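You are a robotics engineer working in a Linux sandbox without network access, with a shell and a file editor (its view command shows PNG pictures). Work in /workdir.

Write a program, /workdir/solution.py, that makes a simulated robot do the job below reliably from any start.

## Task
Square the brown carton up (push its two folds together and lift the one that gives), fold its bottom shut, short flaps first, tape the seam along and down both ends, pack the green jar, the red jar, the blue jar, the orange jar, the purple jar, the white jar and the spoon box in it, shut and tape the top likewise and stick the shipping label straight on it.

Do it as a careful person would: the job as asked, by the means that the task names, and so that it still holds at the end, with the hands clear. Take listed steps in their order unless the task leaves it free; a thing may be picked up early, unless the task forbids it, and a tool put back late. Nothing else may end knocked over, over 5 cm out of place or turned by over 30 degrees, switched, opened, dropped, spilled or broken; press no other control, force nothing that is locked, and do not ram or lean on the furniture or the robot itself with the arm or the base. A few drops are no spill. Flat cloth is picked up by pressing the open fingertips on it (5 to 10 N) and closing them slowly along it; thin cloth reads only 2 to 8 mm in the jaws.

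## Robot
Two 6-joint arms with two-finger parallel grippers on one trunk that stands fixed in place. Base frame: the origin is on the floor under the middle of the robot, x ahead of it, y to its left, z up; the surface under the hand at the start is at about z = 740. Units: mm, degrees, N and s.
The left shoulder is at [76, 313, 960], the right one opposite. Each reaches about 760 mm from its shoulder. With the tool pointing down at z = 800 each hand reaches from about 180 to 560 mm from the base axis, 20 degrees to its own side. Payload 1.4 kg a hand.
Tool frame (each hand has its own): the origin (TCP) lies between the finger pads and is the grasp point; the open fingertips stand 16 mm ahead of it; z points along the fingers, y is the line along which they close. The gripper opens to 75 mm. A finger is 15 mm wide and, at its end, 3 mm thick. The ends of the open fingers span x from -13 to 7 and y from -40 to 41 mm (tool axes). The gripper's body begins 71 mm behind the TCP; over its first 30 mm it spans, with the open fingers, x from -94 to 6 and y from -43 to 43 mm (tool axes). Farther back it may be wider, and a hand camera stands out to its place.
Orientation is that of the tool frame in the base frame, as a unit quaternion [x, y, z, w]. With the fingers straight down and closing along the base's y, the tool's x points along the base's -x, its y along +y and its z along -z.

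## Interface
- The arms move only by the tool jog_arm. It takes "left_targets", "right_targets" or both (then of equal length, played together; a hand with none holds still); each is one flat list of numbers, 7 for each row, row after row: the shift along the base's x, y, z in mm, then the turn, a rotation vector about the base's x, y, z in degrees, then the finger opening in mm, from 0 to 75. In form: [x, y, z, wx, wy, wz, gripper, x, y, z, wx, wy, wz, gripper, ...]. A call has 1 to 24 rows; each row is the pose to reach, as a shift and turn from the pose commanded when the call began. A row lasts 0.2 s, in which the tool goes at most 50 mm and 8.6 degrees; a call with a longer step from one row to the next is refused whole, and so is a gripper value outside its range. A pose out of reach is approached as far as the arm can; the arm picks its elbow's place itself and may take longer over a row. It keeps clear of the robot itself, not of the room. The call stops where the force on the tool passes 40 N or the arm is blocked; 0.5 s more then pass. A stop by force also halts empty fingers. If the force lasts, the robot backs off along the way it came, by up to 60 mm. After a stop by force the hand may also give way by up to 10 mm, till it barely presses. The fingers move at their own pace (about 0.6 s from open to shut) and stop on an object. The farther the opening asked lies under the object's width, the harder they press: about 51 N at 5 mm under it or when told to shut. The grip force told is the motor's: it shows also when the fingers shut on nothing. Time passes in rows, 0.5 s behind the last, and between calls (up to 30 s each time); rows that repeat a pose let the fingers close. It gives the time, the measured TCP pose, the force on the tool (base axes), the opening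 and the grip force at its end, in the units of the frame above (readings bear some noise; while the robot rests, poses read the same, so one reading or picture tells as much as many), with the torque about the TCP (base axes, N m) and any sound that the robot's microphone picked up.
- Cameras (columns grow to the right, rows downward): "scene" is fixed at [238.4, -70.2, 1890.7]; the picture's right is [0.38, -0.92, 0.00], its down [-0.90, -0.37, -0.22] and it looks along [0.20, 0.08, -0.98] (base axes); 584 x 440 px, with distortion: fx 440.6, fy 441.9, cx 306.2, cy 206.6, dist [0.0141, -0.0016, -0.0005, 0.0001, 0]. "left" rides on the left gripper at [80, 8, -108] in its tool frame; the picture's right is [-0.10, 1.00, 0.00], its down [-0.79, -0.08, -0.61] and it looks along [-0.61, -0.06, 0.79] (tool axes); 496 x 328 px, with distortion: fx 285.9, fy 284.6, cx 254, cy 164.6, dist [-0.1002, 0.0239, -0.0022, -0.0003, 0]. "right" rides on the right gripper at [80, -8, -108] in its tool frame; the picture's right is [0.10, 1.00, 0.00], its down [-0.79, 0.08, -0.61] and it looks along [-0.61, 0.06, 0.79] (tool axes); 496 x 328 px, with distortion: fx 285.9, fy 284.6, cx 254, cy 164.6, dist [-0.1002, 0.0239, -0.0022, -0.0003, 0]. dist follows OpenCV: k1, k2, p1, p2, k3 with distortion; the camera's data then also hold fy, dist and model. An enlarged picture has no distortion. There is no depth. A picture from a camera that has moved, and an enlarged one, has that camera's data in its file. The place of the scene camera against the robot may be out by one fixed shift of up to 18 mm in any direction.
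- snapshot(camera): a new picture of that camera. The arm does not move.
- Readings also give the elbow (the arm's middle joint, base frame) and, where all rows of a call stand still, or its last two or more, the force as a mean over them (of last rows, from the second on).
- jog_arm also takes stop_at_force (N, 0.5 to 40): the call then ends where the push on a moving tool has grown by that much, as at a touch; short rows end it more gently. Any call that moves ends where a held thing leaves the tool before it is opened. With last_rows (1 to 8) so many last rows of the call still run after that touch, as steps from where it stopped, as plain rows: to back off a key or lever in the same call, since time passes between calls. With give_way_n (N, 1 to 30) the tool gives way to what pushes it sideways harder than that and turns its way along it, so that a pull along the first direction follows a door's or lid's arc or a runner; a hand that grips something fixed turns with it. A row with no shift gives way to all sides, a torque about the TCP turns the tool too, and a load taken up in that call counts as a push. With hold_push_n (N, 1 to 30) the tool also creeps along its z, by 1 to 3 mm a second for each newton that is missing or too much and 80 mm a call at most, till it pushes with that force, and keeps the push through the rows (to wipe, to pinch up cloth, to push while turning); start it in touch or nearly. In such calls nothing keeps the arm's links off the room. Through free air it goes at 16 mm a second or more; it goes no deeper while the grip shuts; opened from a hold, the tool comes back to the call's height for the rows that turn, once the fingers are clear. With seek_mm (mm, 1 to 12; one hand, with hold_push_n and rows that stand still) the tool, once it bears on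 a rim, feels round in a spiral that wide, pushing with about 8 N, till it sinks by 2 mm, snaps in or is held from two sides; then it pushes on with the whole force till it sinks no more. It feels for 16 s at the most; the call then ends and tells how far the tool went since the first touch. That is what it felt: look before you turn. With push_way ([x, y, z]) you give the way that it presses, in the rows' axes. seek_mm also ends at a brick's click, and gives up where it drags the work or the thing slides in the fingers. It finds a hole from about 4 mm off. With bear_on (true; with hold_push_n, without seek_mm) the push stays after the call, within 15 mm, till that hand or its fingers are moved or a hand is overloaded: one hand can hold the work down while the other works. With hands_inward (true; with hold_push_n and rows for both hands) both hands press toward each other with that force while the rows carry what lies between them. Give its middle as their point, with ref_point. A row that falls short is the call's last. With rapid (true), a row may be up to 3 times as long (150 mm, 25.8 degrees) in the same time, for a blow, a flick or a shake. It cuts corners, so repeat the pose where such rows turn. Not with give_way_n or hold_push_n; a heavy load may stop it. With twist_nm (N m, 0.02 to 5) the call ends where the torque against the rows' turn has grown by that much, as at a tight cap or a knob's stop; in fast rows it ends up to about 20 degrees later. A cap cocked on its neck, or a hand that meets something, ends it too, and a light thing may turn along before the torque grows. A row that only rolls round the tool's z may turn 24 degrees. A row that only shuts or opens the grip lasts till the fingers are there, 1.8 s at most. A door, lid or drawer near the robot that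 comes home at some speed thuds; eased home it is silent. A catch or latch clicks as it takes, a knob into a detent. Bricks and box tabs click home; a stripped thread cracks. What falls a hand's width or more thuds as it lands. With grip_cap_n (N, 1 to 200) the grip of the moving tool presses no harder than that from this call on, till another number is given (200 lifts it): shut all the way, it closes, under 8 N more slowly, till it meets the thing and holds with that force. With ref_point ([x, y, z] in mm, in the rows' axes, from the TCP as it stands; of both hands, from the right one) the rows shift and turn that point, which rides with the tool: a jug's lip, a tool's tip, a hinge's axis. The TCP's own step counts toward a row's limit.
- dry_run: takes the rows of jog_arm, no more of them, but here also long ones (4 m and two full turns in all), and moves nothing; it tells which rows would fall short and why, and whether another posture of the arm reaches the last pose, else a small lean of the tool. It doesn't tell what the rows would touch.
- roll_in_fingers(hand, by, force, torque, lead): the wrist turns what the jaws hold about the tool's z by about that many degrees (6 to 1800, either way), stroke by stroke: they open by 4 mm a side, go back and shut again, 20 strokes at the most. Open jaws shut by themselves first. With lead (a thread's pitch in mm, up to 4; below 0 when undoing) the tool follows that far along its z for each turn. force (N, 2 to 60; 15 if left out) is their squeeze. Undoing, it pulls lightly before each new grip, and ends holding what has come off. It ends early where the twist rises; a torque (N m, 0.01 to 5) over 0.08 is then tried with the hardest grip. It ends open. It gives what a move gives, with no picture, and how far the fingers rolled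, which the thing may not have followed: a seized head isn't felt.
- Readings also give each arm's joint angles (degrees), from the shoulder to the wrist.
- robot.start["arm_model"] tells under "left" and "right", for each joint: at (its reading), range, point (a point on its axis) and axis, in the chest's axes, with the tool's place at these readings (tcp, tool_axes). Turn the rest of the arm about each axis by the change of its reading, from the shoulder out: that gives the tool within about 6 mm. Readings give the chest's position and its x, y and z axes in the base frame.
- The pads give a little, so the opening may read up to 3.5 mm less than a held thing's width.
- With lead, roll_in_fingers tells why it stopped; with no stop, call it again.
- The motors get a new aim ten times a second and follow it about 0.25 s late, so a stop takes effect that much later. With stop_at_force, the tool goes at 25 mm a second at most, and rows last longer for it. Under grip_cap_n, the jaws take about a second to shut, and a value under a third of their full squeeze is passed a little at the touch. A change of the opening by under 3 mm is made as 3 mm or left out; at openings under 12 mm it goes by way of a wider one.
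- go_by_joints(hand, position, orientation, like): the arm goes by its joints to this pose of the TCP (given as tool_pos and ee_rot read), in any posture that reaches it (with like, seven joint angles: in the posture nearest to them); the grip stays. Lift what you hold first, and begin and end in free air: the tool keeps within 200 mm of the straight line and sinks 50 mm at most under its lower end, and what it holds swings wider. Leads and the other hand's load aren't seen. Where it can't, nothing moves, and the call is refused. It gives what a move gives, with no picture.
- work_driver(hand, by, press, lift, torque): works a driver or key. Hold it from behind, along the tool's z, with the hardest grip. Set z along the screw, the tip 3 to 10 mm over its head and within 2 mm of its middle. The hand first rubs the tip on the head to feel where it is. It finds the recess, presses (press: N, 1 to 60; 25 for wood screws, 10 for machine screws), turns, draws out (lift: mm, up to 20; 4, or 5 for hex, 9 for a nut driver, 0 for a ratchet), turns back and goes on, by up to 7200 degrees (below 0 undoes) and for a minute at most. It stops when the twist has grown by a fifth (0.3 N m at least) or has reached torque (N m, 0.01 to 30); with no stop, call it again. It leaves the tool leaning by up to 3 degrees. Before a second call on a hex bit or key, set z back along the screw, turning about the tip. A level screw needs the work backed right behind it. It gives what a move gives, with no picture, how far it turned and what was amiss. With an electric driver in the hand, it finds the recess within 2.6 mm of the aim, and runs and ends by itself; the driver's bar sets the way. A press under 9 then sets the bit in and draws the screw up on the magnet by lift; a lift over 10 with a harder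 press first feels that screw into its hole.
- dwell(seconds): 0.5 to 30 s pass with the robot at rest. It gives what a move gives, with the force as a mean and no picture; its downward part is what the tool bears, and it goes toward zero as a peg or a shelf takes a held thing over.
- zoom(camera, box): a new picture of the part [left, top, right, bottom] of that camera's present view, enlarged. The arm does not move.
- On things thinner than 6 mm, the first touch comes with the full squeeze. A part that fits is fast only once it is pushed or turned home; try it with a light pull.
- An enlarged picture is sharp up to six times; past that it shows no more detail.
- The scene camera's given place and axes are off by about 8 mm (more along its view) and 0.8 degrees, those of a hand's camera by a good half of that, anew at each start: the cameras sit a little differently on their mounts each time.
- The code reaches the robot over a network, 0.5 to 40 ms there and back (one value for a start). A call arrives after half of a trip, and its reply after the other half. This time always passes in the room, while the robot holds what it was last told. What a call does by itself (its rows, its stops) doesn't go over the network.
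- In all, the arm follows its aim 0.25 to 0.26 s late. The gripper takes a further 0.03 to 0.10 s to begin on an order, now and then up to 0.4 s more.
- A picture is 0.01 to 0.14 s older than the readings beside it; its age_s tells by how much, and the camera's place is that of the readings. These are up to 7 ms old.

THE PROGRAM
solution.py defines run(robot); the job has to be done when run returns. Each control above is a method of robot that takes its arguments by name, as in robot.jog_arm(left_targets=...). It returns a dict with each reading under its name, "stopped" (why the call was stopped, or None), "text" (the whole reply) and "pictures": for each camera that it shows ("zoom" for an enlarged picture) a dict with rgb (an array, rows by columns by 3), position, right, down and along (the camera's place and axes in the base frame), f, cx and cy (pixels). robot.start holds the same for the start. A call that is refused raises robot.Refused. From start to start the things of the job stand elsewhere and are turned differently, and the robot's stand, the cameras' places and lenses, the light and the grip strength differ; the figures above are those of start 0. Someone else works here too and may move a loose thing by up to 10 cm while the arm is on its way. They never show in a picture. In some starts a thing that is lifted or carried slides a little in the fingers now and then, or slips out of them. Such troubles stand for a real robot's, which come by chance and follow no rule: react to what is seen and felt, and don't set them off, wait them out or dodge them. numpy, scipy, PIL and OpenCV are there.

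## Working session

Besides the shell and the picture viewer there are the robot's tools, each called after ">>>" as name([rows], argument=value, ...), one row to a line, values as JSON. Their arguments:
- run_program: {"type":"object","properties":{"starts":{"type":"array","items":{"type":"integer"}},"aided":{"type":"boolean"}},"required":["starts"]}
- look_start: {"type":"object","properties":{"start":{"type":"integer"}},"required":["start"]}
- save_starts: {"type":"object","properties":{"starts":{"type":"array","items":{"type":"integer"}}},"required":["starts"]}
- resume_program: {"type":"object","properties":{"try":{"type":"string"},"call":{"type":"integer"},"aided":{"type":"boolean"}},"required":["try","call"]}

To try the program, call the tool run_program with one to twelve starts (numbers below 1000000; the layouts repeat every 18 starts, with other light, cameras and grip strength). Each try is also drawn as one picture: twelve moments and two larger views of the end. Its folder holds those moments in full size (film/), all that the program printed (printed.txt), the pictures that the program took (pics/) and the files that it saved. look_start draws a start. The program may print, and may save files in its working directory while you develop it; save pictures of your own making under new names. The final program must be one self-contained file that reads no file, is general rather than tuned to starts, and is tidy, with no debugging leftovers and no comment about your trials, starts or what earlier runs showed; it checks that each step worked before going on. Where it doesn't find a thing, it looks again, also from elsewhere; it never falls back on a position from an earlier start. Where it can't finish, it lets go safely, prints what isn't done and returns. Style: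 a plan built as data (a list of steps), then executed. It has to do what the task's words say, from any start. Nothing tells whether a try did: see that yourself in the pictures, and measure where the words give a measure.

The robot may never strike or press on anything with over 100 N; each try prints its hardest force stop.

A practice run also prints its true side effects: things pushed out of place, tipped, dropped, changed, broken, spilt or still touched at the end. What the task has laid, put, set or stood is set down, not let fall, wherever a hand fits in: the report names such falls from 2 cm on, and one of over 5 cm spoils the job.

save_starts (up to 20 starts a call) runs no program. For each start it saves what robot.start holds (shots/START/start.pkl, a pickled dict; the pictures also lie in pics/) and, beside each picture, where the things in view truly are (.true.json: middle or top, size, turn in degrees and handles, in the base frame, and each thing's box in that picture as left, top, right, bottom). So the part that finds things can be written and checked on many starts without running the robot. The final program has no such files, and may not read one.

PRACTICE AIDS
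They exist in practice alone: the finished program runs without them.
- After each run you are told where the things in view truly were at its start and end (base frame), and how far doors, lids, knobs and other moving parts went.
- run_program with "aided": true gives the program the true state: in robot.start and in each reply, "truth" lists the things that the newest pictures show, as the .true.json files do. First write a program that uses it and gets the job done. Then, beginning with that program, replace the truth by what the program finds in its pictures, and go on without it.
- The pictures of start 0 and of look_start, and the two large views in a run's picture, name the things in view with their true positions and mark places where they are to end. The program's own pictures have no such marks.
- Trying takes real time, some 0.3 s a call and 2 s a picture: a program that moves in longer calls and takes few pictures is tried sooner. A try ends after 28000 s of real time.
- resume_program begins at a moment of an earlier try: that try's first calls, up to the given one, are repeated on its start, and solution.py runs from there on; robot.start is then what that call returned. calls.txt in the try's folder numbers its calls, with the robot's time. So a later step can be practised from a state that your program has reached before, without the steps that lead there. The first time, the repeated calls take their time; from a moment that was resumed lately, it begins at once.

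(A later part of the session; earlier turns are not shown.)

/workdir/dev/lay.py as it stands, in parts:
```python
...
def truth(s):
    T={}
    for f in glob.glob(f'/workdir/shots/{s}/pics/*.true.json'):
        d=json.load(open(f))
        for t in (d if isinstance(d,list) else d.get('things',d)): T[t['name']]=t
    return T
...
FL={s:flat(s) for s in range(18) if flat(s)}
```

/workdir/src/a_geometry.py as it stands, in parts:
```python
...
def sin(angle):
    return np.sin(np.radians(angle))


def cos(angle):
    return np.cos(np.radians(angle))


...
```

```bash
cd /workdir; cat src/n_tape.py src/p_label.py dev/aid.py dev/b.sh dev/fake.py dev/x1.py dev/x5.py dev/x7.py dev/x8.py
```

```text
# ---------------------------------------------------------------------------------------------
# The tape gun. Its frame lies in the middle of the handle, x toward the roller, and z is up
# while it lies on the table.
# ---------------------------------------------------------------------------------------------

GUN_LEVEL, HANDLE_WIDTH = 29, 22
ROLLER, ROLLER_RADIUS = vec(235, -32, 0), 12.5
GUN_BALLS = np.array([(x, 0, 0, 17) for x in (-42, -15, 15, 45)]
                     + [(128.7 + 34 * cos(a), 28.3 + 34 * sin(a), z, 21) for a in range(0, 360, 45) for z in (-9, 9)]
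                     + [(x, y, z, 10) for x, y in ((80, -15), (150, -22), (195, -25), (222, -15), (235, -32))
                        for z in (-19, 17)])
TAPE_DOWN = 52


def gun_solids(gun):
    return [block(gun, (-58, -11, -GUN_LEVEL), (75, 11, 18)), drum(gun @ shift(128.7, 28.3, -GUN_LEVEL), 54, 60),
            block(gun, (150, -45, -GUN_LEVEL), (248, 10, 26))]


def gun_grasp(turned, lean, reach=30):
    """The tool's pose on the handle; `turned` puts the hand's camera on the roller's side."""
    return shift(reach, 0, -19) @ rot(Y, -np.asarray(lean)) @ rot(Z, 180 * turned) @ DOWN @ shift(0, 0, -TIP)


def gun_load(grasp):
    return Load(4.6, at(inv(grasp), (120, 12, 0)), carried(inv(grasp), GUN_BALLS))


def tape_way(seam):
    """Gun poses for a strip up one end, along the seam and down the other end, and the way it presses.

    `seam` lies on the middle of the shut flaps, x in the direction of travel.
    """
    end, r = LONG / 2 + CARD, ROLLER_RADIUS
    stations = [(-end - 25, -TAPE_DOWN, 180, 92), (-end, -TAPE_DOWN, 180, 92), (-end, -7, 180, 90),
                (-end, -7, 150, 88), (7 - end, 0, 120, 85), (7 - end, 0, 90, 82), (-40, 0, 90, 72),
                (30, 0, 90, 60), (end - 7, 0, 90, 46), (end - 7, 0, 60, 44), (end, -7, 30, 42),
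                (end, -7, 0, 40), (end, -TAPE_DOWN, 0, 40), (end + 8, -TAPE_DOWN, 0, 66),
                (end + 35, -TAPE_DOWN + 10, 0, 66)]
    s, up, facing, raised = np.array(stations, float).T
    normal = vec(cos(facing), 0, sin(facing))
    guns = shift(vec(s, 0, up) + r * normal) @ rot(Y, 180 - raised) @ rot(X, -90) @ shift(-ROLLER)
    return seam @ guns, -along(seam, normal)


def gun_lifts(grasps):
    """Ways down onto the handle for these tool poses."""
    return shift(0, 0, vec(70, 35, 0)) @ grasps


def plan_gun_turn(cell, gun, lean):
    """Where to lay the gun so that the hand can take it the other way round."""
    c = choices(turn=range(30, 100, 10), x=range(-90, 91, 30), y=range(-120, 61, 30))
    spots = gun @ shift(c.x, c.y, 0) @ rot(Z, c.turn)
    room = gap(carried(spots[:, 0], GUN_BALLS), cell.solids('table', 'gun'))
    backward = np.maximum(0, 70 - at(inv(gun) @ spots[:, 0], (128.7, 28.3, 0))[:, 0])
    cost = 2 - np.clip(room / 20, 0, 2) + backward / 20 + (np.hypot(c.x, c.y) / 800 + c.turn / 400).ravel()
    ways = np.concatenate([gun_lifts(spots @ gun_grasp(turned, turned * lean)) for turned in (0, 1)], 1)
    return spots[cell.choose('right', ways, 50, np.where(room > 8, cost, np.inf), without=['gun']).number, 0]


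def take_gun(cell, gun, grasp):
    arm = cell.arms['right']
    above, _, down = gun_lifts(gun @ grasp)
    cell.travel('right', above, 50)
    cell.move(speed=15, hold=1, right=Aim(down))
    expect(abs(cell.grip('right', 0) - HANDLE_WIDTH) < 5, 'the hand missed the tape gun')
    del cell.things['gun']
    arm.load = gun_load(grasp)
    cell.move(speed=12, right=[Aim(down), Aim(above)])


def lay_gun(cell, gun, grasp):
    arm = cell.arms['right']
    above, _, down = gun_lifts(gun @ grasp)
    cell.travel('right', above)
    cell.move(speed=10, right=[Aim(shift(0, 0, 8) @ down), Aim(down)])
    arm.load = NO_LOAD
    cell.move(hold=1, right=Aim(down))
    cell.grip('right', 50)
    cell.move(speed=20, right=Aim(above))
    cell.things['gun'] = gun_solids(gun)


def press_options(cell, seam, spots, opening, others):
    """Ways for the left fingertips to come down on the flaps, clear of the balls `others`."""
    c = choices(spot=range(len(spots)), spin=range(0, 360, 180 if opening else 45), lean=range(-60, 61, 15),
                tilt=(0,) if opening else range(-60, 61, 20))
    x, y = np.array(spots, float)[c.spot.astype(int)].transpose(2, 0, 1)
    poses = (seam @ shift(x, y, vec(75, 40, 20, 0)) @ rot(X, c.tilt) @ rot(Y, c.lean) @ rot(Z, c.spin)
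             @ DOWN @ shift(-1, 0, -TIP))
    nearest = spatial.cKDTree(others[..., :3].reshape(-1, 3))
    balls = arm_balls('left', poses[:, ::3], opening)
    apart, which = nearest.query(balls[..., :3], 4)
    apart = (apart - others[..., 3].ravel()[which] - balls[..., 3:]).min((1, 2, 3))
    cost = np.hypot(c.lean, c.tilt).ravel() / 200 + np.where(apart > 10, np.maximum(0, 1 - apart / 40), np.inf)
    return cell.options('left', poses, opening, cost, without=['carton'],
                        touched=[block(seam, (-113, -78, -90), (113, 78, 0))])
# ---------------------------------------------------------------------------------------------
# The label. Its frame lies in its middle, x along it from the free end toward the feeder.
# ---------------------------------------------------------------------------------------------

LABEL_LONG, LABEL_WIDE, LABEL_LEVEL = 114, 76, 75


def feeder_solids(label):
    return [block(label, (-33, -60, -LABEL_LEVEL), (85, 60, -1))]


def label_pinches():
    """Tool poses that pinch the label's free end, in a frame on the line where that end bends."""
    c = choices(y=(-20, 0, 20), swing=range(-60, 61, 15), dip=(10, 20, 30, 40), roll=(-90, 90))
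    return c, rot(Y, c.dip) @ shift(-16, c.y, 0) @ rot(Z, c.swing) @ rot(Y, -90) @ rot(Z, c.roll) @ DOWN @ shift(0, 0, -TIP)
# ---- development aids (never in the final program)
import pickle, time
np.set_printoptions(precision=1, suppress=True, linewidth=170)
CALS={6:{'right':[.48,.1,-.27,1.55,2.06,.45,-4.39,1.97,-.01,.41,-.09,-.02,9.05,1.85,1.63],'left':[.46,.09,-.71,1.65,.39,-3.35,-1.82,1.39,4.37,.1,-.48,.06,9.32,.52,-.32]},
 5:{'right':[-.49,-.29,-.56,-2.99,-2.15,-1.87,3.92,.8,1.47,-.17,.15,-.07,-12.02,-3.02,1.92],'left':[-.04,-.45,.41,.22,.48,-.58,-4.94,1.58,-1.25,.38,-.11,-.02,4.32,-2.34,1.18]}}
def I(v): return '['+' '.join(f'{x:.0f}' for x in np.ravel(v))+']'
class Dev(Cell):
    def __init__(s,robot,cal=None):
        Cell.__init__(s,robot); s.log=[]; s.n=0; s.truth={}; s.x={}; s.see(robot.start)
        if 'scene' in robot.start.get('pictures',{}): s.scene={k:v for k,v in robot.start['pictures']['scene'].items() if k!='rgb'}
        if cal:
            for h,a in s.arms.items():
                c=np.array(CALS[cal][h]); a.joint_error,a.camera_error,a.base_error=c[:6],c[6:12],c[12:]; a.accept()
    def see(s,r):
        s.t=r.get('t',getattr(s,'t',0)); s.fresh={t['name'] for t in r.get('truth',[])}
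        for t in r.get('truth',[]): s.truth[t['name']]=t
    def call(s,control,**kw):
        r=Cell.call(s,control,**kw); s.n+=1; s.see(r)
        extra=[l for l in r['text'].split('\n') if l and not any(l.startswith(k) for k in('stops so','t:','left_','right_','chest','left joints','right joints'))]
        if extra and control=='jog_arm' and not('stop_at_force' in kw and len(extra)==1): print(f'[{s.n}]',[e[:150] for e in extra])
        s.log.append(dict({k:v for k,v in r.items() if k not in('pictures','text','arm_model')},n=s.n,control=control,cams={c:{k:v for k,v in p.items() if k!='rgb'} for c,p in r.get('pictures',{}).items()},
            arms={h:dict(pose=a.pose,reading=a.reading,cam=a.camera_error) for h,a in s.arms.items()}))
        return r
    def mark(s,name):
        """state for resume_program"""
        st={k:v for k,v in s.__dict__.items() if k not in('robot','log')}
        open(f'state_{name}.pkl','wb').write(pickle.dumps(plain(st))); print(f'[mark {name}: call {s.n} t={s.t:.0f}]')
    def save(s): pickle.dump(s.log,open('log.pkl','wb'))
    def snap(s,c): return s.call('snapshot',camera=c)['pictures'][c]
    def zoom_at(s,p,size):
        c=s.scene; d=np.asarray(p,float)-c['position']; z=d@c['along']; u=c['cx']+c['f']*(d@c['right'])/z; v=c['cy']+c['f']*(d@c['down'])/z
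        w=min(size*c['f']/z/2,219); u=np.clip(u,w*1.32,584-w*1.32); v=np.clip(v,w,440-w)
        return s.call('zoom',camera='scene',box=[int(b) for b in(max(0,u-w*1.32),v-w,min(584,u+w*1.32),v+w)])
    def st(s,tag='',hs=HANDS):
        o=f'[{s.n}] {tag}'
        for h in hs:
            a=s.arms[h]; p=at(a.pose,a.contact); o+=f' |{h[0].upper()} p{I(p)} e{I(p-at(a.aim,a.contact))} F{a.push()} w{a.width:.0f}'
        print(o)
    def ang(s,tag=''):
        print('   ',tag,' '.join(f"{''.join(w[0] for w in n.split()[2:])}={t['now']:.0f}{'' if n in s.fresh else '?'}" for n,t in sorted(s.truth.items(),key=lambda x:x[0][::-1]) if 'now' in t and 'carton' in n and n not in('brown carton back wall',) and abs(t['now'])>1.5),
              *[f"{I(t['centre'])} y{t['yaw']:.0f} t{t['tilt']}" for n,t in s.truth.items() if n=='brown carton'])
def plain(o):
    if isinstance(o,tuple) and hasattr(o,'_fields'): return {'@t':type(o).__name__,'v':[plain(x) for x in o]}
    if isinstance(o,dict): return {k:plain(v) for k,v in o.items()}
    if isinstance(o,(list,tuple)): return type(o)(plain(x) for x in o)
    if type(o).__name__ in globals() and hasattr(o,'__dict__'): return {'@o':type(o).__name__,'v':plain(o.__dict__)}
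    return o
def unplain(o):
    if isinstance(o,dict):
        if '@t' in o: return globals()[o['@t']](*[unplain(x) for x in o['v']])
        if '@o' in o: x=object.__new__(globals()[o['@o']]); x.__dict__.update(unplain(o['v'])); return x
        return {k:unplain(v) for k,v in o.items()}
    if isinstance(o,(list,tuple)): return type(o)(unplain(x) for x in o)
    return o
def resume(robot,run,name):
    import glob
    d=object.__new__(Dev); d.__dict__.update(unplain(pickle.load(open(glob.glob(f'/workdir/runs/{run}*/state_{name}.pkl')[0],'rb')))); d.robot=robot; d.log=[]
    return d
def truth_things(d):
    for n,t in d.truth.items():
        T=on_table(*t['centre'][:2],t.get('yaw',0)) if 'centre' in t else None
        if n.endswith('jar'): d.things[n]=[drum(T,24,56)]
        if n=='spoon box': d.things[n]=[block(T,(-58,-17,0),(58,17,32))]
def true_box(d,bottom_up):
    """pose of the upright carton (z up) from the truth"""
    t=d.truth['brown carton']
    c=np.array(t['centre'],float); near=d.guess
    yaw=heading(near)+wrap(t['yaw']-heading(near),180); y=along(rot(Z,yaw),Y); s=np.sign((place(near)-c)@y)
    T=shift(c+s*76.75*y)@rot(Z,yaw); T[2,3]=TABLE+(HALF_FLAT if bottom_up else 49); return T
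def true_gun(d):
    g=d.truth['red tape gun']; return on_table(*g['handles'][0][:2],g['yaw'])@shift(0,0,GUN_LEVEL)
def gun_now(d,tag=''):
    g=d.truth['red tape gun']; a=d.arms['right']; G=a.pose@inv(d.grasp)
    print(tag,'gun',I(g['centre']),I(g['handles'][0]),g['yaw'],g['tilt'],'' if 'red tape gun' in d.fresh else 'STALE','model',I(at(G,(92.7,17.8,0))),I(place(G)))
def tape_rep(d,seam,tag,pic=230):
    R=d.arms['right']; r=d.call('dwell',seconds=.6); p=at(inv(seam)@R.pose,R.contact); Gn=inv(seam)@R.pose@inv(d.grasp)
    print(tag,'roller',I(p),'e',I(atan2(-Gn[2,0],-Gn[0,0])),'axis',I(100*Gn[:3,2]),'F',along(inv(seam),R.push()),'felt',along(inv(seam),-np.array(r['right_mean force'])-4.6*Z),'w',r['right_width'],end='')
    if pic: d.zoom_at(at(R.pose,R.contact),pic)
    d.ang()
def cam_mount(h):
    s=-SIDE[h]; T=shift(80,8*s,-108); r=unit(vec(-.1*s,1,0)); a=unit(vec(-.61,-.06*s,.79)); T[:3,:3]=np.c_[r,np.cross(a,r),a]; return T
def peek(d,h,p,dirn,dist):
    c=choices(roll=range(0,360,20),a=(-20,0,20),b=(-15,0,15)); z=unit(dirn); x=unit(np.cross(z,Z)); T=shift(p); T[:3,:3]=np.c_[x,np.cross(z,x),z]
    P=T@rot(Y,c.a)@rot(X,c.b)@shift(0,0,-dist)@rot(Z,c.roll)@rot(X,-14)@inv(cam_mount(h))
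    d.travel(h,d.choose(h,P,75,np.hypot(c.a,c.b)/100).way[0],75); d.call('dwell',seconds=.5); return d.snap(h)
#!/bin/bash
# b.sh experiment.py -> solution.py from src modules + aids + experiment
cd /workdir; cat src/[a-y]*.py dev/aid.py "$@" > solution.py; python3 -m py_compile solution.py
"""runs solution.py against a kinematic stand-in (no physics) to catch errors"""
import sys,pickle,numpy as np,os
sys.path.insert(0,'/workdir'); os.chdir('/tmp')
import solution as S
class Fake:
    class Refused(Exception): pass
    def __init__(s,start):
        s.start=pickle.load(open(f'/workdir/shots/{start}/start.pkl','rb'))
        sys.path.insert(0,'/workdir/dev'); import lay
        s.start['truth']=list(lay.truth(start).values()); s.r=dict(s.start); s.T={h:S.Arm(h,s.start).reading for h in S.HANDS}; s.rows=0
    def jog_arm(s,**kw):
        n=0
        for h in S.HANDS:
            if h+'_targets' in kw:
                rows=np.reshape(kw[h+'_targets'],(-1,7)); n=len(rows); r=rows[-1]; T=S.twist([0,0,0,*r[3:6]])@s.T[h]; T[:3,3]=s.T[h][:3,3]+r[:3]; s.T[h]=T; q=S.inverse(h,T)
                s.r.update({h+'_tool_pos':list(T[:3,3]),h+'_ee_rot':list(S.Rotation.from_matrix(T[:3,:3]).as_quat()),h+'_width':r[6],h+'_joint angles':[*q[:2],0,*q[2:]]})
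        s.r.update(t=s.r['t']+.5+.2*n,stopped=None,text='',pictures={}); return dict(s.r)
    def snapshot(s,camera): return dict(s.r,pictures=s.start['pictures'])
    def zoom(s,camera,box): return dict(s.r,pictures={'zoom':s.start['pictures'][camera]})
    def dwell(s,seconds): return dict(s.r,**{h+'_mean force':[0,0,0] for h in S.HANDS})
S.FAKE=True; S.expect=lambda *a:None
_res=S.resume
def resume(robot,run,name):
    d=_res(robot,run,name); robot.start['truth']=robot.r['truth']=list(d.truth.values()); robot.T={h:a.command for h,a in d.arms.items()}
    robot.jog_arm(**{h+'_targets':[0,0,0,0,0,0,a.opening] for h,a in d.arms.items()}); return d
S.resume=resume
S.run(Fake(int(sys.argv[1]) if len(sys.argv)>1 else 6))
def run(robot):
    d=Dev(robot,6)
    try:
        truth_things(d); d.things['mount']=[block(np.eye(4),(-200,-500,600),(135,500,905))]
        G=on_table(314,-352,2); d.things['gun']=[block(G,(-58,-11,0),(60,11,47)),drum(G@shift(128.7,28.3,0),54,60),block(G,(150,-46,0),(248,20,55))]
        base=on_table(373,5); d.things['carton']=sleeve_solids(base,2)
        base=square_up(d,base); d.ang('squared'); d.mark('sq')
        t=d.truth['brown carton']
        if abs(t['centre'][1]-5)>20: base=on_table(*t['centre'][:2],t['yaw']+90)
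        lie=shift(0,0,78.5)@rot(Z,90)@rot(X,-90)
        box=on_table(385,-30)@lie
        carry(d,base@lie,box,UPRIGHT,UPRIGHT); d.ang('moved'); d.mark('mv')
        goal=on_table(385,-30,90)@shift(0,0,HALF_FLAT)
        carry(d,box,goal,UPRIGHT,UPRIGHT); d.ang('turned')
        d.go_home(*HANDS); d.zoom_at(place(goal),450); d.mark('up'); d.ang()
    finally: d.save()
def run(robot):
    d=resume(robot,'027','yaw')
    try:
        box=true_box(d,1)
        def rep(tag,N):
            r=d.call('dwell',seconds=.6); print(tag,*[f"{h} n={-np.array(r[h+'_mean force'])@N[h]:.1f}" for h in HANDS],end=''); d.ang()
        for pair,A,fl,F,how in((SHORT_FLAPS,(0,15,30,50,70,90,110,130,145,160),(0,0,0,0),(0,3,4,4,4,4,4,4,4,4),dict(opening=62,radius=46)),(LONG_FLAPS,(0,8,16,25,35,45,60,75,90),(90,0,90,0),(0,2,4,5,5,5,5,4,4),dict(radius=58))):
            sides=sides_by_hand(box,pair); d.things['carton']=box_solids(box,fl)
            t0=time.time(); O=plan_flaps(d,box,sides,A,fl,**how); P={h:O[h].way for h in HANDS}; W={h:along(hinge(box,sides[h])@rot(X,-np.array((0,)+A)),Y) for h in HANDS}
            print({h:(O[h].merit.round(2),P[h][0][:3,2],P[h][0][:3,0]) for h in HANDS},time.time()-t0)
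            for h in HANDS: d.travel(h,P[h][0],O[h].opening[0])
            for i in range(1,len(A)+1):
                d.move(speed=12,**{h:Aim(P[h][i],None,F[i-1]*W[h][i]) for h in HANDS})
                if i>2: rep(A[i-1],{h:W[h][i] for h in HANDS})
            d.call('dwell',seconds=2); rep('held',{h:W[h][i] for h in HANDS}); d.zoom_at(place(box),400)
            back=range(i-1,5,-1) if pair==SHORT_FLAPS else range(i-1,4,-1)
            d.move(speed=12,**{h:[Aim(P[h][j]) for j in back] for h in HANDS}); 
            d.move(speed=15,hold=3,**{h:[Aim(shift(0,0,60)@d.arms[h].aim)] for h in HANDS}); d.ang('rest'); box=true_box(d,1)
        d.things['carton']=box_solids(box,(90,50,90,50)); d.go_home(*HANDS); d.zoom_at(place(box),400); d.ang()
        d.mark('long')
    finally: d.save()
def run(robot):
    d=resume(robot,'029','long')
    try:
        d.things['robot']=Cell(robot).things['robot']; d.things.pop('mount')
        d.things['feeder']=[block(on_table(483,-465),(-57,-55,0),(105,55,76))]
        gun=true_gun(d); d.things['gun']=gun_solids(gun); d.gun0=gun; print(d.truth['red tape gun'])
        spot=plan_gun_turn(d,gun,20); print(I(place(spot)),heading(spot))
        d.grasp=gun_grasp(0,0); take_gun(d,gun,d.grasp); d.zoom_at(place(gun)+vec(80,0,50),330); gun_now(d,'lifted')
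        lay_gun(d,spot,d.grasp); d.snap('scene'); print(d.truth['red tape gun']); d.mark('laid')
        gun=true_gun(d) if 'FAKE' not in globals() else spot; d.spot=gun
        d.grasp=gun_grasp(1,20); take_gun(d,gun,d.grasp); d.zoom_at(place(gun)+vec(80,50,50),330); d.snap('right'); gun_now(d,'lifted'); d.st()
        box=true_box(d,1); seam=box@shift(0,0,49); G,N=tape_way(seam); print(I(place(seam)),heading(seam)); print([int(x) for x in joint_room(d.arms['right'].joints_for(G@d.grasp))])
        d.travel('right',shift(0,0,40)@G[0]@d.grasp); d.snap('scene'); gun_now(d,'ready'); d.snap('right'); d.st(); d.mark('held')
    finally: d.save()
def run(robot):
    d=resume(robot,'035','taped'); L,R=d.arms['left'],d.arms['right']
    try:
        lab=shift(483,-465,815); d.things['feeder']=feeder_solids(lab); box=true_box(d,1); seam=box@shift(0,0,49); top=[block(seam,(-113,-78,-90),(113,78,0))]
        c,G=label_pinches(); line=shift(28-57,0,2); goal=seam@shift(0,33,0)
        j,f=d.room('right',lab@line@G@shift(0,0,vec(-40,-20,0)),20,without=['feeder'],touched=d.things['feeder'])
        h=vec(80,55,36,18,2); lay=goal@shift(57-np.sqrt(86**2-np.minimum(h,55)**2),0,h)
        j2,f2=d.room('right',lay@G,10,without=['carton'],touched=top); m=merit(j,f)+merit(j2,f2)-c.dip.ravel()/40-np.abs(c.swing.ravel())/200
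        n=m.argmax(); print([int(v[n,0]) for v in c],I((j[n],f[n],j2[n],f2[n]))); g=G[n,0]; P=lab@line@g; W=lay@g
        def show(tag,size=200):
            r=d.call('dwell',seconds=.6); d.zoom_at(at(R.pose,(0,0,40)),size); t=d.truth['shipping label']; print(tag,t['centre'],I(at(inv(seam),t['centre'])),t['yaw'],t['tilt'],t['foot_top_z'],'' if t['name'] in d.fresh else 'STALE',r['right_mean force'],r['right_width'])
        Q=shift(0,0,815-at(P,TIP*Z)[2])@P; d.travel('right',shift(-35,0,0)@Q,26); d.move(speed=10,hold=1,right=[Aim(Q),Aim(P)])
        d.grip('right',0); show('shut')
        d.move(speed=10,hold=1,right=[Aim(shift(-5,0,12)@P),Aim(shift(-30,0,100)@P)]); show('up')
        R.load=Load(0,0*Z,carried(inv(g)@rot(Y,c.dip[n,0]+10),np.array([(x,y,0,15) for x in(20,55,90) for y in(-28,28)],float)))
        d.travel('right',W[0]); show('over'); d.mark('label')
        d.move(speed=8,hold=1,right=Aim(W[1])); show('touch')
        d.move(speed=6,hold=1,right=[Aim(w) for w in W[2:]]); show('laid'); d.mark('lay')
        d.grip('right',8); show('open')
        d.move(speed=6,hold=1,right=Aim(shift(along(goal,(-25,0,4)))@W[-1])); show('out')
        d.move(speed=15,hold=1,right=Aim(shift(along(goal,(-60,0,50)))@W[-1])); show('away',300); d.mark('away')
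    finally: d.save()
```

```bash
cd /workdir; for r in 032 033 034 035; do echo "=== $r"; f=$(ls -d runs/${r}_*)/solution.py; n=$(grep -n "^def run" $f | tail -1 | cut -d: -f1); tail -n +$n $f; done
```

```text
=== 032
def run(robot):
    d=resume(robot,'031','held'); L,R=d.arms['left'],d.arms['right']
    try:
        if 'FAKE' not in globals(): L.command=shift(10,-11.5,0)@L.command; R.command=shift(-8,8,0)@R.command
        box=true_box(d,1); seam=box@shift(0,0,49); G,N=tape_way(seam); P=G@d.grasp; R.contact=at(inv(d.grasp),ROLLER)
        def rep(tag,pic=True):
            r=d.call('dwell',seconds=.6); p=at(inv(seam)@R.pose,R.contact); Gn=inv(seam)@R.pose@inv(d.grasp)
            print(tag,'roller',I(p),'e',I(atan2(-Gn[2,0],-Gn[0,0])),'axis',I(100*Gn[:3,2]),'F',along(inv(seam),R.push()),'felt',along(inv(seam),-np.array(r['right_mean force'])-4.6*Z),'L',r['left_mean force'],end='')
            if pic: d.zoom_at(at(R.pose,R.contact),230)
            d.ang()
        o=best((o.merit,o) for o in press_options(d,seam,[(80,0)],44,R.balls(P[:7]))); print(o.merit,o.way[-1][:3,2])
        d.travel('left',o.way[0],44); d.move(speed=12,left=[Aim(o.way[1],44,-6*Z),Aim(o.way[2],44,-10*Z),Aim(o.way[3],44,-14*Z)]); print(d.press('left',-Z,19)); d.st(); d.snap('left')
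        d.move(speed=15,hold=1,right=Aim(P[0])); rep('0'); gun_now(d)
        F=3.5
        d.move(speed=8,hold=1,right=[Aim(P[1]),Aim(P[1],None,F*N[1])]); rep('1'); d.mark('touch')
        d.move(speed=8,hold=1,right=[Aim(P[k],None,F*N[k]) for k in(2,)]); rep('2')
        d.move(speed=8,hold=1,right=[Aim(P[k],None,F*N[k]) for k in(3,4,5)]); rep('5')
        d.move(speed=10,hold=1,right=[Aim(P[k],None,F*N[k]) for k in(6,)]); rep('6'); d.snap('left'); gun_now(d); d.mark('half')
    finally: d.save()
=== 033
def run(robot):
    d=resume(robot,'032','touch'); L,R=d.arms['left'],d.arms['right']
    try:
        box=true_box(d,1); seam=box@shift(0,0,49); G,N=tape_way(seam); P=G@d.grasp
        for i,F in enumerate((5.5,7.5,10)):
            d.move(speed=8,hold=5,right=[Aim(shift(0,0,12*i)@P[1],None,F*N[1])]); tape_rep(d,seam,F,0)
            d.move(speed=6,hold=1,right=[Aim(shift(0,0,12*i+12)@P[1],None,F*N[1])]); tape_rep(d,seam,F,160)
        F=8
        d.move(speed=8,hold=1,right=[Aim(P[k],None,F*N[k]) for k in(2,3,4,5)]); tape_rep(d,seam,5)
        d.move(speed=10,hold=1,right=[Aim(P[k],None,F*N[k]) for k in(6,)]); tape_rep(d,seam,6); gun_now(d); d.mark('half')
    finally: d.save()
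=== 034
def run(robot):
    d=resume(robot,'033','half'); L,R=d.arms['left'],d.arms['right']
    try:
        box=true_box(d,1); seam=box@shift(0,0,49); G,N=tape_way(seam); P=G@d.grasp; T=np.cross(N,along(seam,Y)); print(T[6],along(seam,X))
        F=6.5; D=1.5
        A=lambda k,F=F,D=D:Aim(P[k],None,F*N[k]+D*T[k])
        d.move(speed=10,hold=1,right=Aim(shift(45*T[6])@P[6],None,F*N[6]+D*T[6])); tape_rep(d,seam,'s5')
        d.move(speed=12,left=[Aim(None,None,-8*Z),Aim(shift(0,0,10)@L.aim),Aim(shift(0,0,50)@shift(40*T[6])@L.aim)]); tape_rep(d,seam,'let go')
        d.things['carton']=box_solids(box,SHUT)
        t0=time.time(); o=best((o.merit,o) for o in press_options(d,seam,[(x,y) for x in(-70,0,60) for y in(-50,50)],0,R.balls(P[8:]))); print(o.merit,o.way[-1][:3,2],I(at(inv(seam)@o.way[-1],TIP*Z)),time.time()-t0)
        d.go_home('left')
        d.move(speed=10,hold=1,right=[A(7),A(8)]); tape_rep(d,seam,8); d.mark('end')
        d.travel('left',o.way[0],0); d.move(speed=12,left=[Aim(o.way[2]),Aim(o.way[3],0,-8*Z)]); print(d.press('left',-Z,16)); d.mark('anchor')
        d.move(speed=8,hold=1,right=[A(9),A(10),A(11)]); tape_rep(d,seam,11)
        d.move(speed=8,hold=1,right=[A(12)]); tape_rep(d,seam,12); d.mark('down')
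        d.move(speed=8,hold=1,right=[A(13,4,0)]); tape_rep(d,seam,13)
        d.move(speed=8,hold=1,right=[A(14,0,0)]); tape_rep(d,seam,14); d.snap('left'); d.mark('cut')
    finally: d.save()
=== 035
def run(robot):
    d=resume(robot,'034','cut'); L,R=d.arms['left'],d.arms['right']
    try:
        box=true_box(d,1); d.things['carton']=box_solids(box,SHUT); R.contact=TIP*Z
        d.move(speed=12,left=[Aim(None),Aim(shift(0,0,40)@L.aim)]); d.go_home('left'); d.move(speed=15,right=Aim(shift(0,0,110)@R.aim))
        lay_gun(d,d.spot,d.grasp); d.snap('scene'); print(d.truth['red tape gun'],I(place(d.spot))); d.go_home('right')
        d.mark('taped')
        peek(d,'left',at(box,(113,0,10)),along(box,(-1,0,-.6)),230); d.go_home('left')
        peek(d,'right',at(box,(-113,0,10)),along(box,(1,0,-.9)),230)
        peek(d,'right',vec(680,-100,860),vec(1,0,-.6),330); d.call('zoom',camera='right',box=[100,0,400,200])
    finally: d.save()
```

View /workdir/start0/pics/000_scene.png

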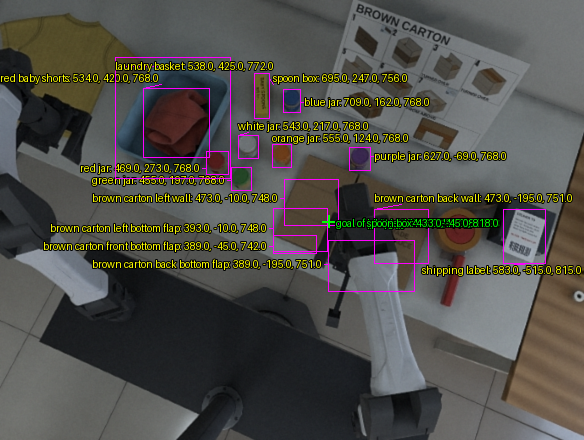

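```bash
cd /workdir; ls runs | tail -12; ls runs/035_start6 runs/035_start6/pics; cat dev/lay.py dev/vis.py dev/mont.py; python3 -c "
import sys; sys.path.insert(0,'dev'); import lay
for k,v in lay.truth(6).items(): print(v)
"
```

```text
028_start6
029_start6
030_start6
031_start6
032_start6
033_start6
034_start6
035_start6
036_start6
037_start6
038_start6
039_start6
runs/035_start6:
calls.txt
film
film.png
log.pkl
pics
printed.txt
solution.py
state_taped.pkl

runs/035_start6/pics:
238_left.json
238_left.png
251_scene.json
251_scene.png
255_left.json
255_left.png
259_right.json
259_right.png
263_right.json
263_right.png
264_zoom.json
264_zoom.png
import json,glob,numpy as np
def truth(s):
    T={}
    for f in glob.glob(f'/workdir/shots/{s}/pics/*.true.json'):
        d=json.load(open(f))
        for t in (d if isinstance(d,list) else d.get('things',d)): T[t['name']]=t
    return T
def flat(s):
    T=truth(s); c=T.get('brown carton')
    if not c: return None
    a=np.radians(c['yaw']+90); R=np.array([[np.cos(a),-np.sin(a)],[np.sin(a),np.cos(a)]]); return np.array(c['centre'][:2])+R@[0,-75],c['yaw']+90
FL={s:flat(s) for s in range(18) if flat(s)}
import sys; sys.path.insert(0,'/workdir/dev')
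from lib import *
from PIL import Image
import glob
from scipy.optimize import least_squares
class Cam:
    def __init__(s,p):
        s.rgb=p.get('rgb'); s.t=A(p['position']); u,_,vt=np.linalg.svd(np.c_[p['right'],p['down'],p['along']]); s.R=u@vt
        s.f=p['f']; s.fy=p.get('fy',p['f']); s.c=A(p['cx'],p['cy']); s.k=A(p.get('dist',[0]*5))
    def moved(s,x):
        import copy; c=copy.copy(s); c.t=s.t+x[:3]; c.R=rv(x[3:6])@s.R; return c
    def proj(s,P):
        v=(np.asarray(P,float)-s.t)@s.R; x=v[...,0]/v[...,2]; y=v[...,1]/v[...,2]; r=np.minimum(x*x+y*y,2.0); k1,k2,p1,p2,k3=s.k
        g=1+r*(k1+r*(k2+r*k3))
        return np.stack([s.c[0]+s.f*(x*g+2*p1*x*y+p2*(r+2*x*x)),s.c[1]+s.fy*(y*g+p1*(r+2*y*y)+2*p2*x*y)],-1)
    def ray(s,uv):
        uv=np.asarray(uv,float); K=A([[s.f,0,s.c[0]],[0,s.fy,s.c[1]],[0,0,1]])
        n=cv2.undistortPoints(uv.reshape(-1,1,2),K,s.k).reshape(uv.shape)
        return np.concatenate([n,np.ones(n.shape[:-1]+(1,))],-1)@s.R.T
    def onz(s,uv,z):
        r=s.ray(uv); return s.t+r*((z-s.t[2])/r[...,2])[...,None]
    def sample(s,P,img=None):
        uv=s.proj(P).astype('float32'); return cv2.remap(s.rgb if img is None else img,uv[...,0],uv[...,1],cv2.INTER_LINEAR)
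def load(f):
    p=json.load(open(f[:-4]+'.json')); p['rgb']=np.asarray(Image.open(f).convert('RGB')); return Cam(p)
def grid(o,ex,ey,nx,ny):
    return A(o)+np.arange(nx)[None,:,None]*A(ex)+np.arange(ny)[:,None,None]*A(ey)
def show(a,name='m'): Image.fromarray(np.clip(a,0,255).astype('uint8')).save(f'/workdir/pics/{name}.png')
def pics(run):
    """all pictures of a run with corrected hand-camera poses"""
    R='/workdir/runs/'+run; L=pickle.load(open(R+'/log.pkl','rb')); out={}
    E=[e for e in L if e['cams'] and e['kind']!='start']; F=[f for f in sorted(glob.glob(R+'/pics/*.png')) if '/000_' not in f][-len(E):]
    for e,f in zip(E,F):
        c=load(f); c.e=e; c.name=f.split('/')[-1][:3]
        for h in('left','right'):
            p=A(e[h+'_tool_pos']); Rr=Rot.from_quat(e[h+'_ee_rot']).as_matrix()
            if np.linalg.norm(c.t-p)<150:
                y=e['cal'][h]; q=q6(e[h+'_joint angles']); pt,Rt=fk(h,q+y[:6]+flex(h,q)); pt=pt+y[12:15]
                c.t=pt+Rt@(Rr.T@(c.t-p)+y[6:9]); c.R=Rt@rv(y[9:12])@Rr.T@c.R; c.hand=h
        out[int(c.name)]=c
    return out
def ruler(a,step,major=5):
    a=a.copy()
    for k,y in enumerate(np.arange(0,a.shape[1],step)):
        for j,x in enumerate(np.arange(0,a.shape[0],step)):
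            r=1+(k%major==0 and j%major==0); a[max(0,int(x)-r+1):int(x)+r,max(0,int(y)-r+1):int(y)+r]=(0,255,255)
    return a
import sys,glob
from PIL import Image, ImageDraw, ImageEnhance
import numpy as np
def mont(files,out,cols=3,scale=1.0,gain=True):
    ims=[Image.open(f).convert('RGB') for f in files]
    w=int(max(i.width for i in ims)*scale);h=int(max(i.height for i in ims)*scale)
    rows=(len(ims)+cols-1)//cols
    W=Image.new('RGB',(w*min(cols,len(ims)),h*rows))
    for k,(f,i) in enumerate(zip(files,ims)):
        if gain:
            a=np.asarray(i).astype(float); g=min(2.0,235/max(60,np.percentile(a,99))); i=Image.fromarray(np.clip(a*max(g,1),0,255).astype('uint8'))
        i=i.resize((int(i.width*scale),int(i.height*scale)),Image.LANCZOS)
        ImageDraw.Draw(i).text((3,3),f.split('/')[-1][:-4],fill=(255,255,0))
        W.paste(i,(w*(k%cols),h*(k//cols)))
    W.save(out)
if __name__=='__main__':
    cols=int(sys.argv[1]);scale=float(sys.argv[2])
    mont(sys.argv[3:],'/workdir/pics/m.png',cols,scale)
{'name': 'brown carton', 'centre': [373.0, 5.0, 742.0], 'size': [220.0, 91.0, 4.0], 'yaw': -90.0, 'tilt': 0, 'foot_top_z': [740.0, 743.0], 'box': [29, 59, 178, 133]}
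{'name': 'green jar', 'centre': [244.0, 161.0, 768.0], 'size': [48.0, 48.0, 56.0], 'yaw': 162.0, 'tilt': 0, 'foot_top_z': [740.0, 796.0], 'box': [131, -12, 185, 2]}
{'name': 'brown carton inside', 'top': [333.0, 5.0, 818.0], 'size': [208.0, 138.0], 'yaw': -90.0}
{'name': 'red jar', 'centre': [242.0, 236.0, 768.0], 'size': [48.0, 48.0, 56.0], 'yaw': 97.0, 'tilt': 0, 'foot_top_z': [740.0, 796.0]}
{'name': 'blue jar', 'centre': [449.0, 180.0, 768.0], 'size': [48.0, 48.0, 56.0], 'yaw': 134.0, 'tilt': 0, 'foot_top_z': [740.0, 796.0], 'box': [210, 127, 249, 181]}
{'name': 'orange jar', 'centre': [317.0, 239.0, 768.0], 'size': [48.0, 48.0, 56.0], 'yaw': -89.0, 'tilt': 0, 'foot_top_z': [740.0, 796.0], 'box': [234, 6, 286, 68]}
{'name': 'purple jar', 'centre': [575.0, 93.0, 768.0], 'size': [48.0, 48.0, 56.0], 'yaw': -171.0, 'tilt': 0, 'foot_top_z': [740.0, 796.0], 'box': [181, 204, 210, 250]}
{'name': 'white jar', 'centre': [446.0, 279.0, 768.0], 'size': [48.0, 48.0, 56.0], 'yaw': -28.0, 'tilt': 0, 'foot_top_z': [740.0, 796.0], 'box': [286, 112, 330, 167]}
{'name': 'spoon box', 'centre': [600.0, 204.0, 756.0], 'size': [115.0, 34.0, 32.0], 'yaw': 100.0, 'tilt': 0, 'foot_top_z': [740.0, 772.0], 'box': [228, 200, 304, 244]}
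{'name': 'shipping label', 'centre': [483.0, -465.0, 815.0], 'size': [76.0, 114.0, 0.0], 'yaw': -90.0, 'tilt': 0, 'foot_top_z': [814.0, 816.0]}
{'name': 'brown carton front bottom flap', 'centre': [289.0, 5.0, 742.0], 'handles': [[259.0, 41.0, 742.0]], 'moves': 'turns', 'axis': [0.0, 1.0, 0.0], 'pivot': [327.0, 5.0, 742.0], 'now': 0.0, 'shut_open': [90.0, 0.0], 'box': [-7, -11, 151, 89]}
{'name': 'brown carton left bottom flap', 'centre': [293.0, 40.0, 748.0], 'handles': [[263.0, 16.0, 749.0]], 'moves': 'turns', 'axis': [0.0, -1.0, 0.03], 'pivot': [331.0, 40.0, 748.0], 'now': 0.0, 'shut_open': [90.0, 0.0], 'box': [-7, -9, 151, 93]}
{'name': 'brown carton back bottom flap', 'centre': [289.0, -145.0, 751.0], 'handles': [[259.0, -181.0, 751.0]], 'moves': 'turns', 'axis': [0.0, -1.0, 0.0], 'pivot': [327.0, -145.0, 751.0], 'now': 0.0, 'shut_open': [90.0, 0.0], 'box': [-7, 30, 33, 99]}
{'name': 'brown carton left wall', 'centre': [373.0, 40.0, 748.0], 'moves': 'turns', 'axis': [-1.0, 0.0, 0.0], 'pivot': [373.0, -35.0, 749.0], 'now': 2.0, 'shut_open': [90.0, 0.0], 'box': [34, 64, 177, 150]}
{'name': 'brown carton back wall', 'centre': [373.0, -145.0, 751.0], 'moves': 'turns', 'axis': [-1.0, 0.0, 0.0], 'pivot': [373.0, -255.0, 749.0], 'now': 178.0, 'shut_open': [90.0, 0.0], 'box': [-8, 87, 74, 166]}
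{'name': 'brown carton right bottom flap', 'centre': [293.0, -180.0, 744.0], 'handles': [[263.0, -156.0, 744.0]], 'moves': 'turns', 'axis': [0.0, 1.0, -0.03], 'pivot': [331.0, -180.0, 744.0], 'now': -0.0, 'shut_open': [90.0, 0.0]}
```

```bash
cd /workdir; cat > dev/plot.py <<'EOF'
import sys; sys.path.insert(0,'/workdir/dev'); sys.path.insert(0,'/workdir')
import lay, numpy as np, cv2
COL={'green':(0,160,0),'red':(220,0,0),'blue':(0,0,255),'orange':(255,140,0),'purple':(150,0,200),'white':(130,130,130)}
K=.26
def px(p): p=np.asarray(p,float); return np.stack([(620-p[...,1])*K,(900-p[...,0])*K],-1)
def rect(im,c,sz,yaw,col):
    a=np.radians(yaw); R=np.array([[np.cos(a),-np.sin(a)],[np.sin(a),np.cos(a)]]); P=np.array(c[:2])+(np.array([[1,1],[1,-1],[-1,-1],[-1,1]])*np.array(sz[:2])/2)@R.T
    cv2.polylines(im,[np.int32(px(P)*8)],True,col,1,cv2.LINE_AA,3)
def draw(s):
    im=np.full((int(860*K),int(1260*K),3),255,'uint8'); T=lay.truth(s)
    for y in(300,-300): cv2.circle(im,tuple(np.int32(px([60,y]))),int(550*K),(225,225,225),1,cv2.LINE_AA); cv2.circle(im,tuple(np.int32(px([60,y]))),3,(0,0,0),-1)
    rect(im,(400,0),(8,8),0,(0,0,0))
    if s in lay.FL: c,y=lay.FL[s]; rect(im,c,(241,370),y,(150,90,30))
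    for n,t in T.items():
        if n.endswith('jar'): cv2.circle(im,tuple(np.int32(px(t['centre']))),int(24*K),COL[n.split()[0]],-1,cv2.LINE_AA)
        elif 'carton' not in n and 'size' in t and 'centre' in t: rect(im,t['centre'],t['size'],t['yaw'],{'s':(170,150,0),'r':(200,0,0)}.get(n[0],(0,120,160)))
    cv2.putText(im,str(s),(3,14),0,.5,(0,0,0)); im[-1]=im[:,-1]=0; return im
def sheet(ims,c=4):
    ims=ims+[ims[0]*0]*(-len(ims)%c); cv2.imwrite('/workdir/pics/m.png',np.vstack([np.hstack(ims[i:i+c]) for i in range(0,len(ims),c)])[...,::-1])
if __name__=='__main__':
    sheet([draw(s) for s in range(18)])
    for s in range(18):
        T=lay.truth(s); print(s,[int(np.hypot(t['centre'][0]-60,t['centre'][1]-300)) for n,t in T.items() if n.endswith('jar') or n=='spoon box'],[n for n in T if 'carton' not in n and 'jar' not in n and n not in('spoon box','shipping label','red tape gun')])
EOF
python3 dev/plot.py; grep -v "^\[" runs/029_start6/printed.txt | cut -c1-150 | head -30
```

```text
0 [408, 409, 663, 525, 676, 490, 637] ['red baby shorts', 'laundry basket']
1 [255, 246, 257, 348, 570, 592, 467] []
2 [364, 464, 591, 364, 238, 582, 525] []
3 [267, 200, 332, 453, 476, 371, 536] []
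4 [430, 316, 514, 715, 319, 390, 608] []
5 [592, 542, 470, 621, 715, 670, 436] []
6 [230, 192, 407, 264, 555, 386, 548] []
7 [205, 382, 288, 184, 571, 502, 496] []
8 [405, 286, 434, 540, 539, 246, 648] []
9 [264, 335, 407, 606, 562, 443, 497] []
10 [273, 255, 384, 377, 497, 479, 590] []
11 [333, 303, 438, 334, 618, 507, 540] ['bearing bush', 'thumb nut', 'label feeder']
12 [182, 258, 224, 365, 525, 415, 578] []
13 [149, 238, 315, 337, 445, 404, 569] []
14 [323, 405, 684, 720, 518, 624, 643] []
15 [659, 300, 354, 401, 475, 510, 597] []
16 [340, 471, 719, 654, 725, 447, 604] []
17 [222, 301, 545, 218, 537, 219, 408] []
{'left': (np.float64(1.28), array([ 0.2, -0.2, -1. ]), array([-0.7, -0.7, -0. ])), 'right': (np.float64(1.32), array([ 0. ,  0.4, -0.9]), array([-0.7,
30 left n=7.0 right n=6.6     lw=87 rw=87 lbf=34 rbf=37 [323 -114 861] y-43 t90
50 left n=5.8 right n=5.8     lw=87 rw=87 lbf=54 rbf=55 [323 -114 861] y-43 t90
70 left n=5.8 right n=4.2     lw=87 rw=87 lbf=74 rbf=74 [323 -114 861] y-43 t90
90 left n=3.2 right n=3.5     lw=88 rw=88 lbf=94 rbf=90 [323 -114 861] y-44 t90
110 left n=3.0 right n=3.1     lw=88 rw=88 lbf=111 rbf=106 [323 -114 861] y-44 t90
130 left n=3.4 right n=2.6     lw=88 rw=88 lbf=126 rbf=122 [323 -114 861] y-44 t90
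145 left n=3.6 right n=3.5     lw=88 rw=88 lbf=140 rbf=131 [323 -114 861] y-44 t90
160 left n=3.9 right n=3.7     lw=88 rw=88 lbf=152 rbf=143 [323 -114 861] y-44 t90
held left n=3.3 right n=3.6     lw=88 rw=88 lbf=152 rbf=143 [323 -114 861] y-44 t90
    rest lw=87 rw=87 lbf=90 rbf=85 [321 -115 861] y-43 t90
{'left': (np.float64(2.11), array([ 0. , -0.4, -0.9]), array([-0.7, -0.7,  0.3])), 'right': (np.float64(2.06), array([ 0.3,  0.4, -0.9]), array([-0.7,
16 left n=4.9 right n=5.2     lw=88 rw=88 bbf=12 lbf=90 rbf=85 fbf=14 [319 -117 861] y-45 t90
25 left n=7.9 right n=7.5     lw=89 rw=89 bbf=18 lbf=90 rbf=85 fbf=23 [319 -117 861] y-45 t90
35 left n=7.7 right n=7.3     lw=89 rw=89 bbf=26 lbf=90 rbf=85 fbf=34 [317 -119 861] y-45 t90
45 left n=7.6 right n=7.0     lw=89 rw=89 bbf=36 lbf=90 rbf=86 fbf=46 [317 -119 861] y-46 t90
60 left n=7.0 right n=6.4     lw=90 rw=90 bbf=54 lbf=90 rbf=88 fbf=61 [317 -120 861] y-46 t90
75 left n=5.8 right n=6.4     lw=90 rw=90 bbf=71 lbf=90 rbf=89 fbf=78 [317 -120 861] y-46 t90
90 left n=6.5 right n=10.9     lw=89 rw=89 bbf=89 lbf=90 rbf=90 fbf=90 [319 -117 861] y-46 t90
held left n=6.2 right n=10.8     lw=89 rw=89 bbf=90 lbf=90 rbf=90 fbf=90 [319 -117 861] y-46 t90
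    rest lw=89 rw=89 bbf=51 lbf=90 rbf=88 fbf=52 [318 -118 861] y-46 t90
     lw=89? rw=89 bbf=51 lbf=90? rbf=88 fbf=52 [318 -118 861] y-46 t90
```

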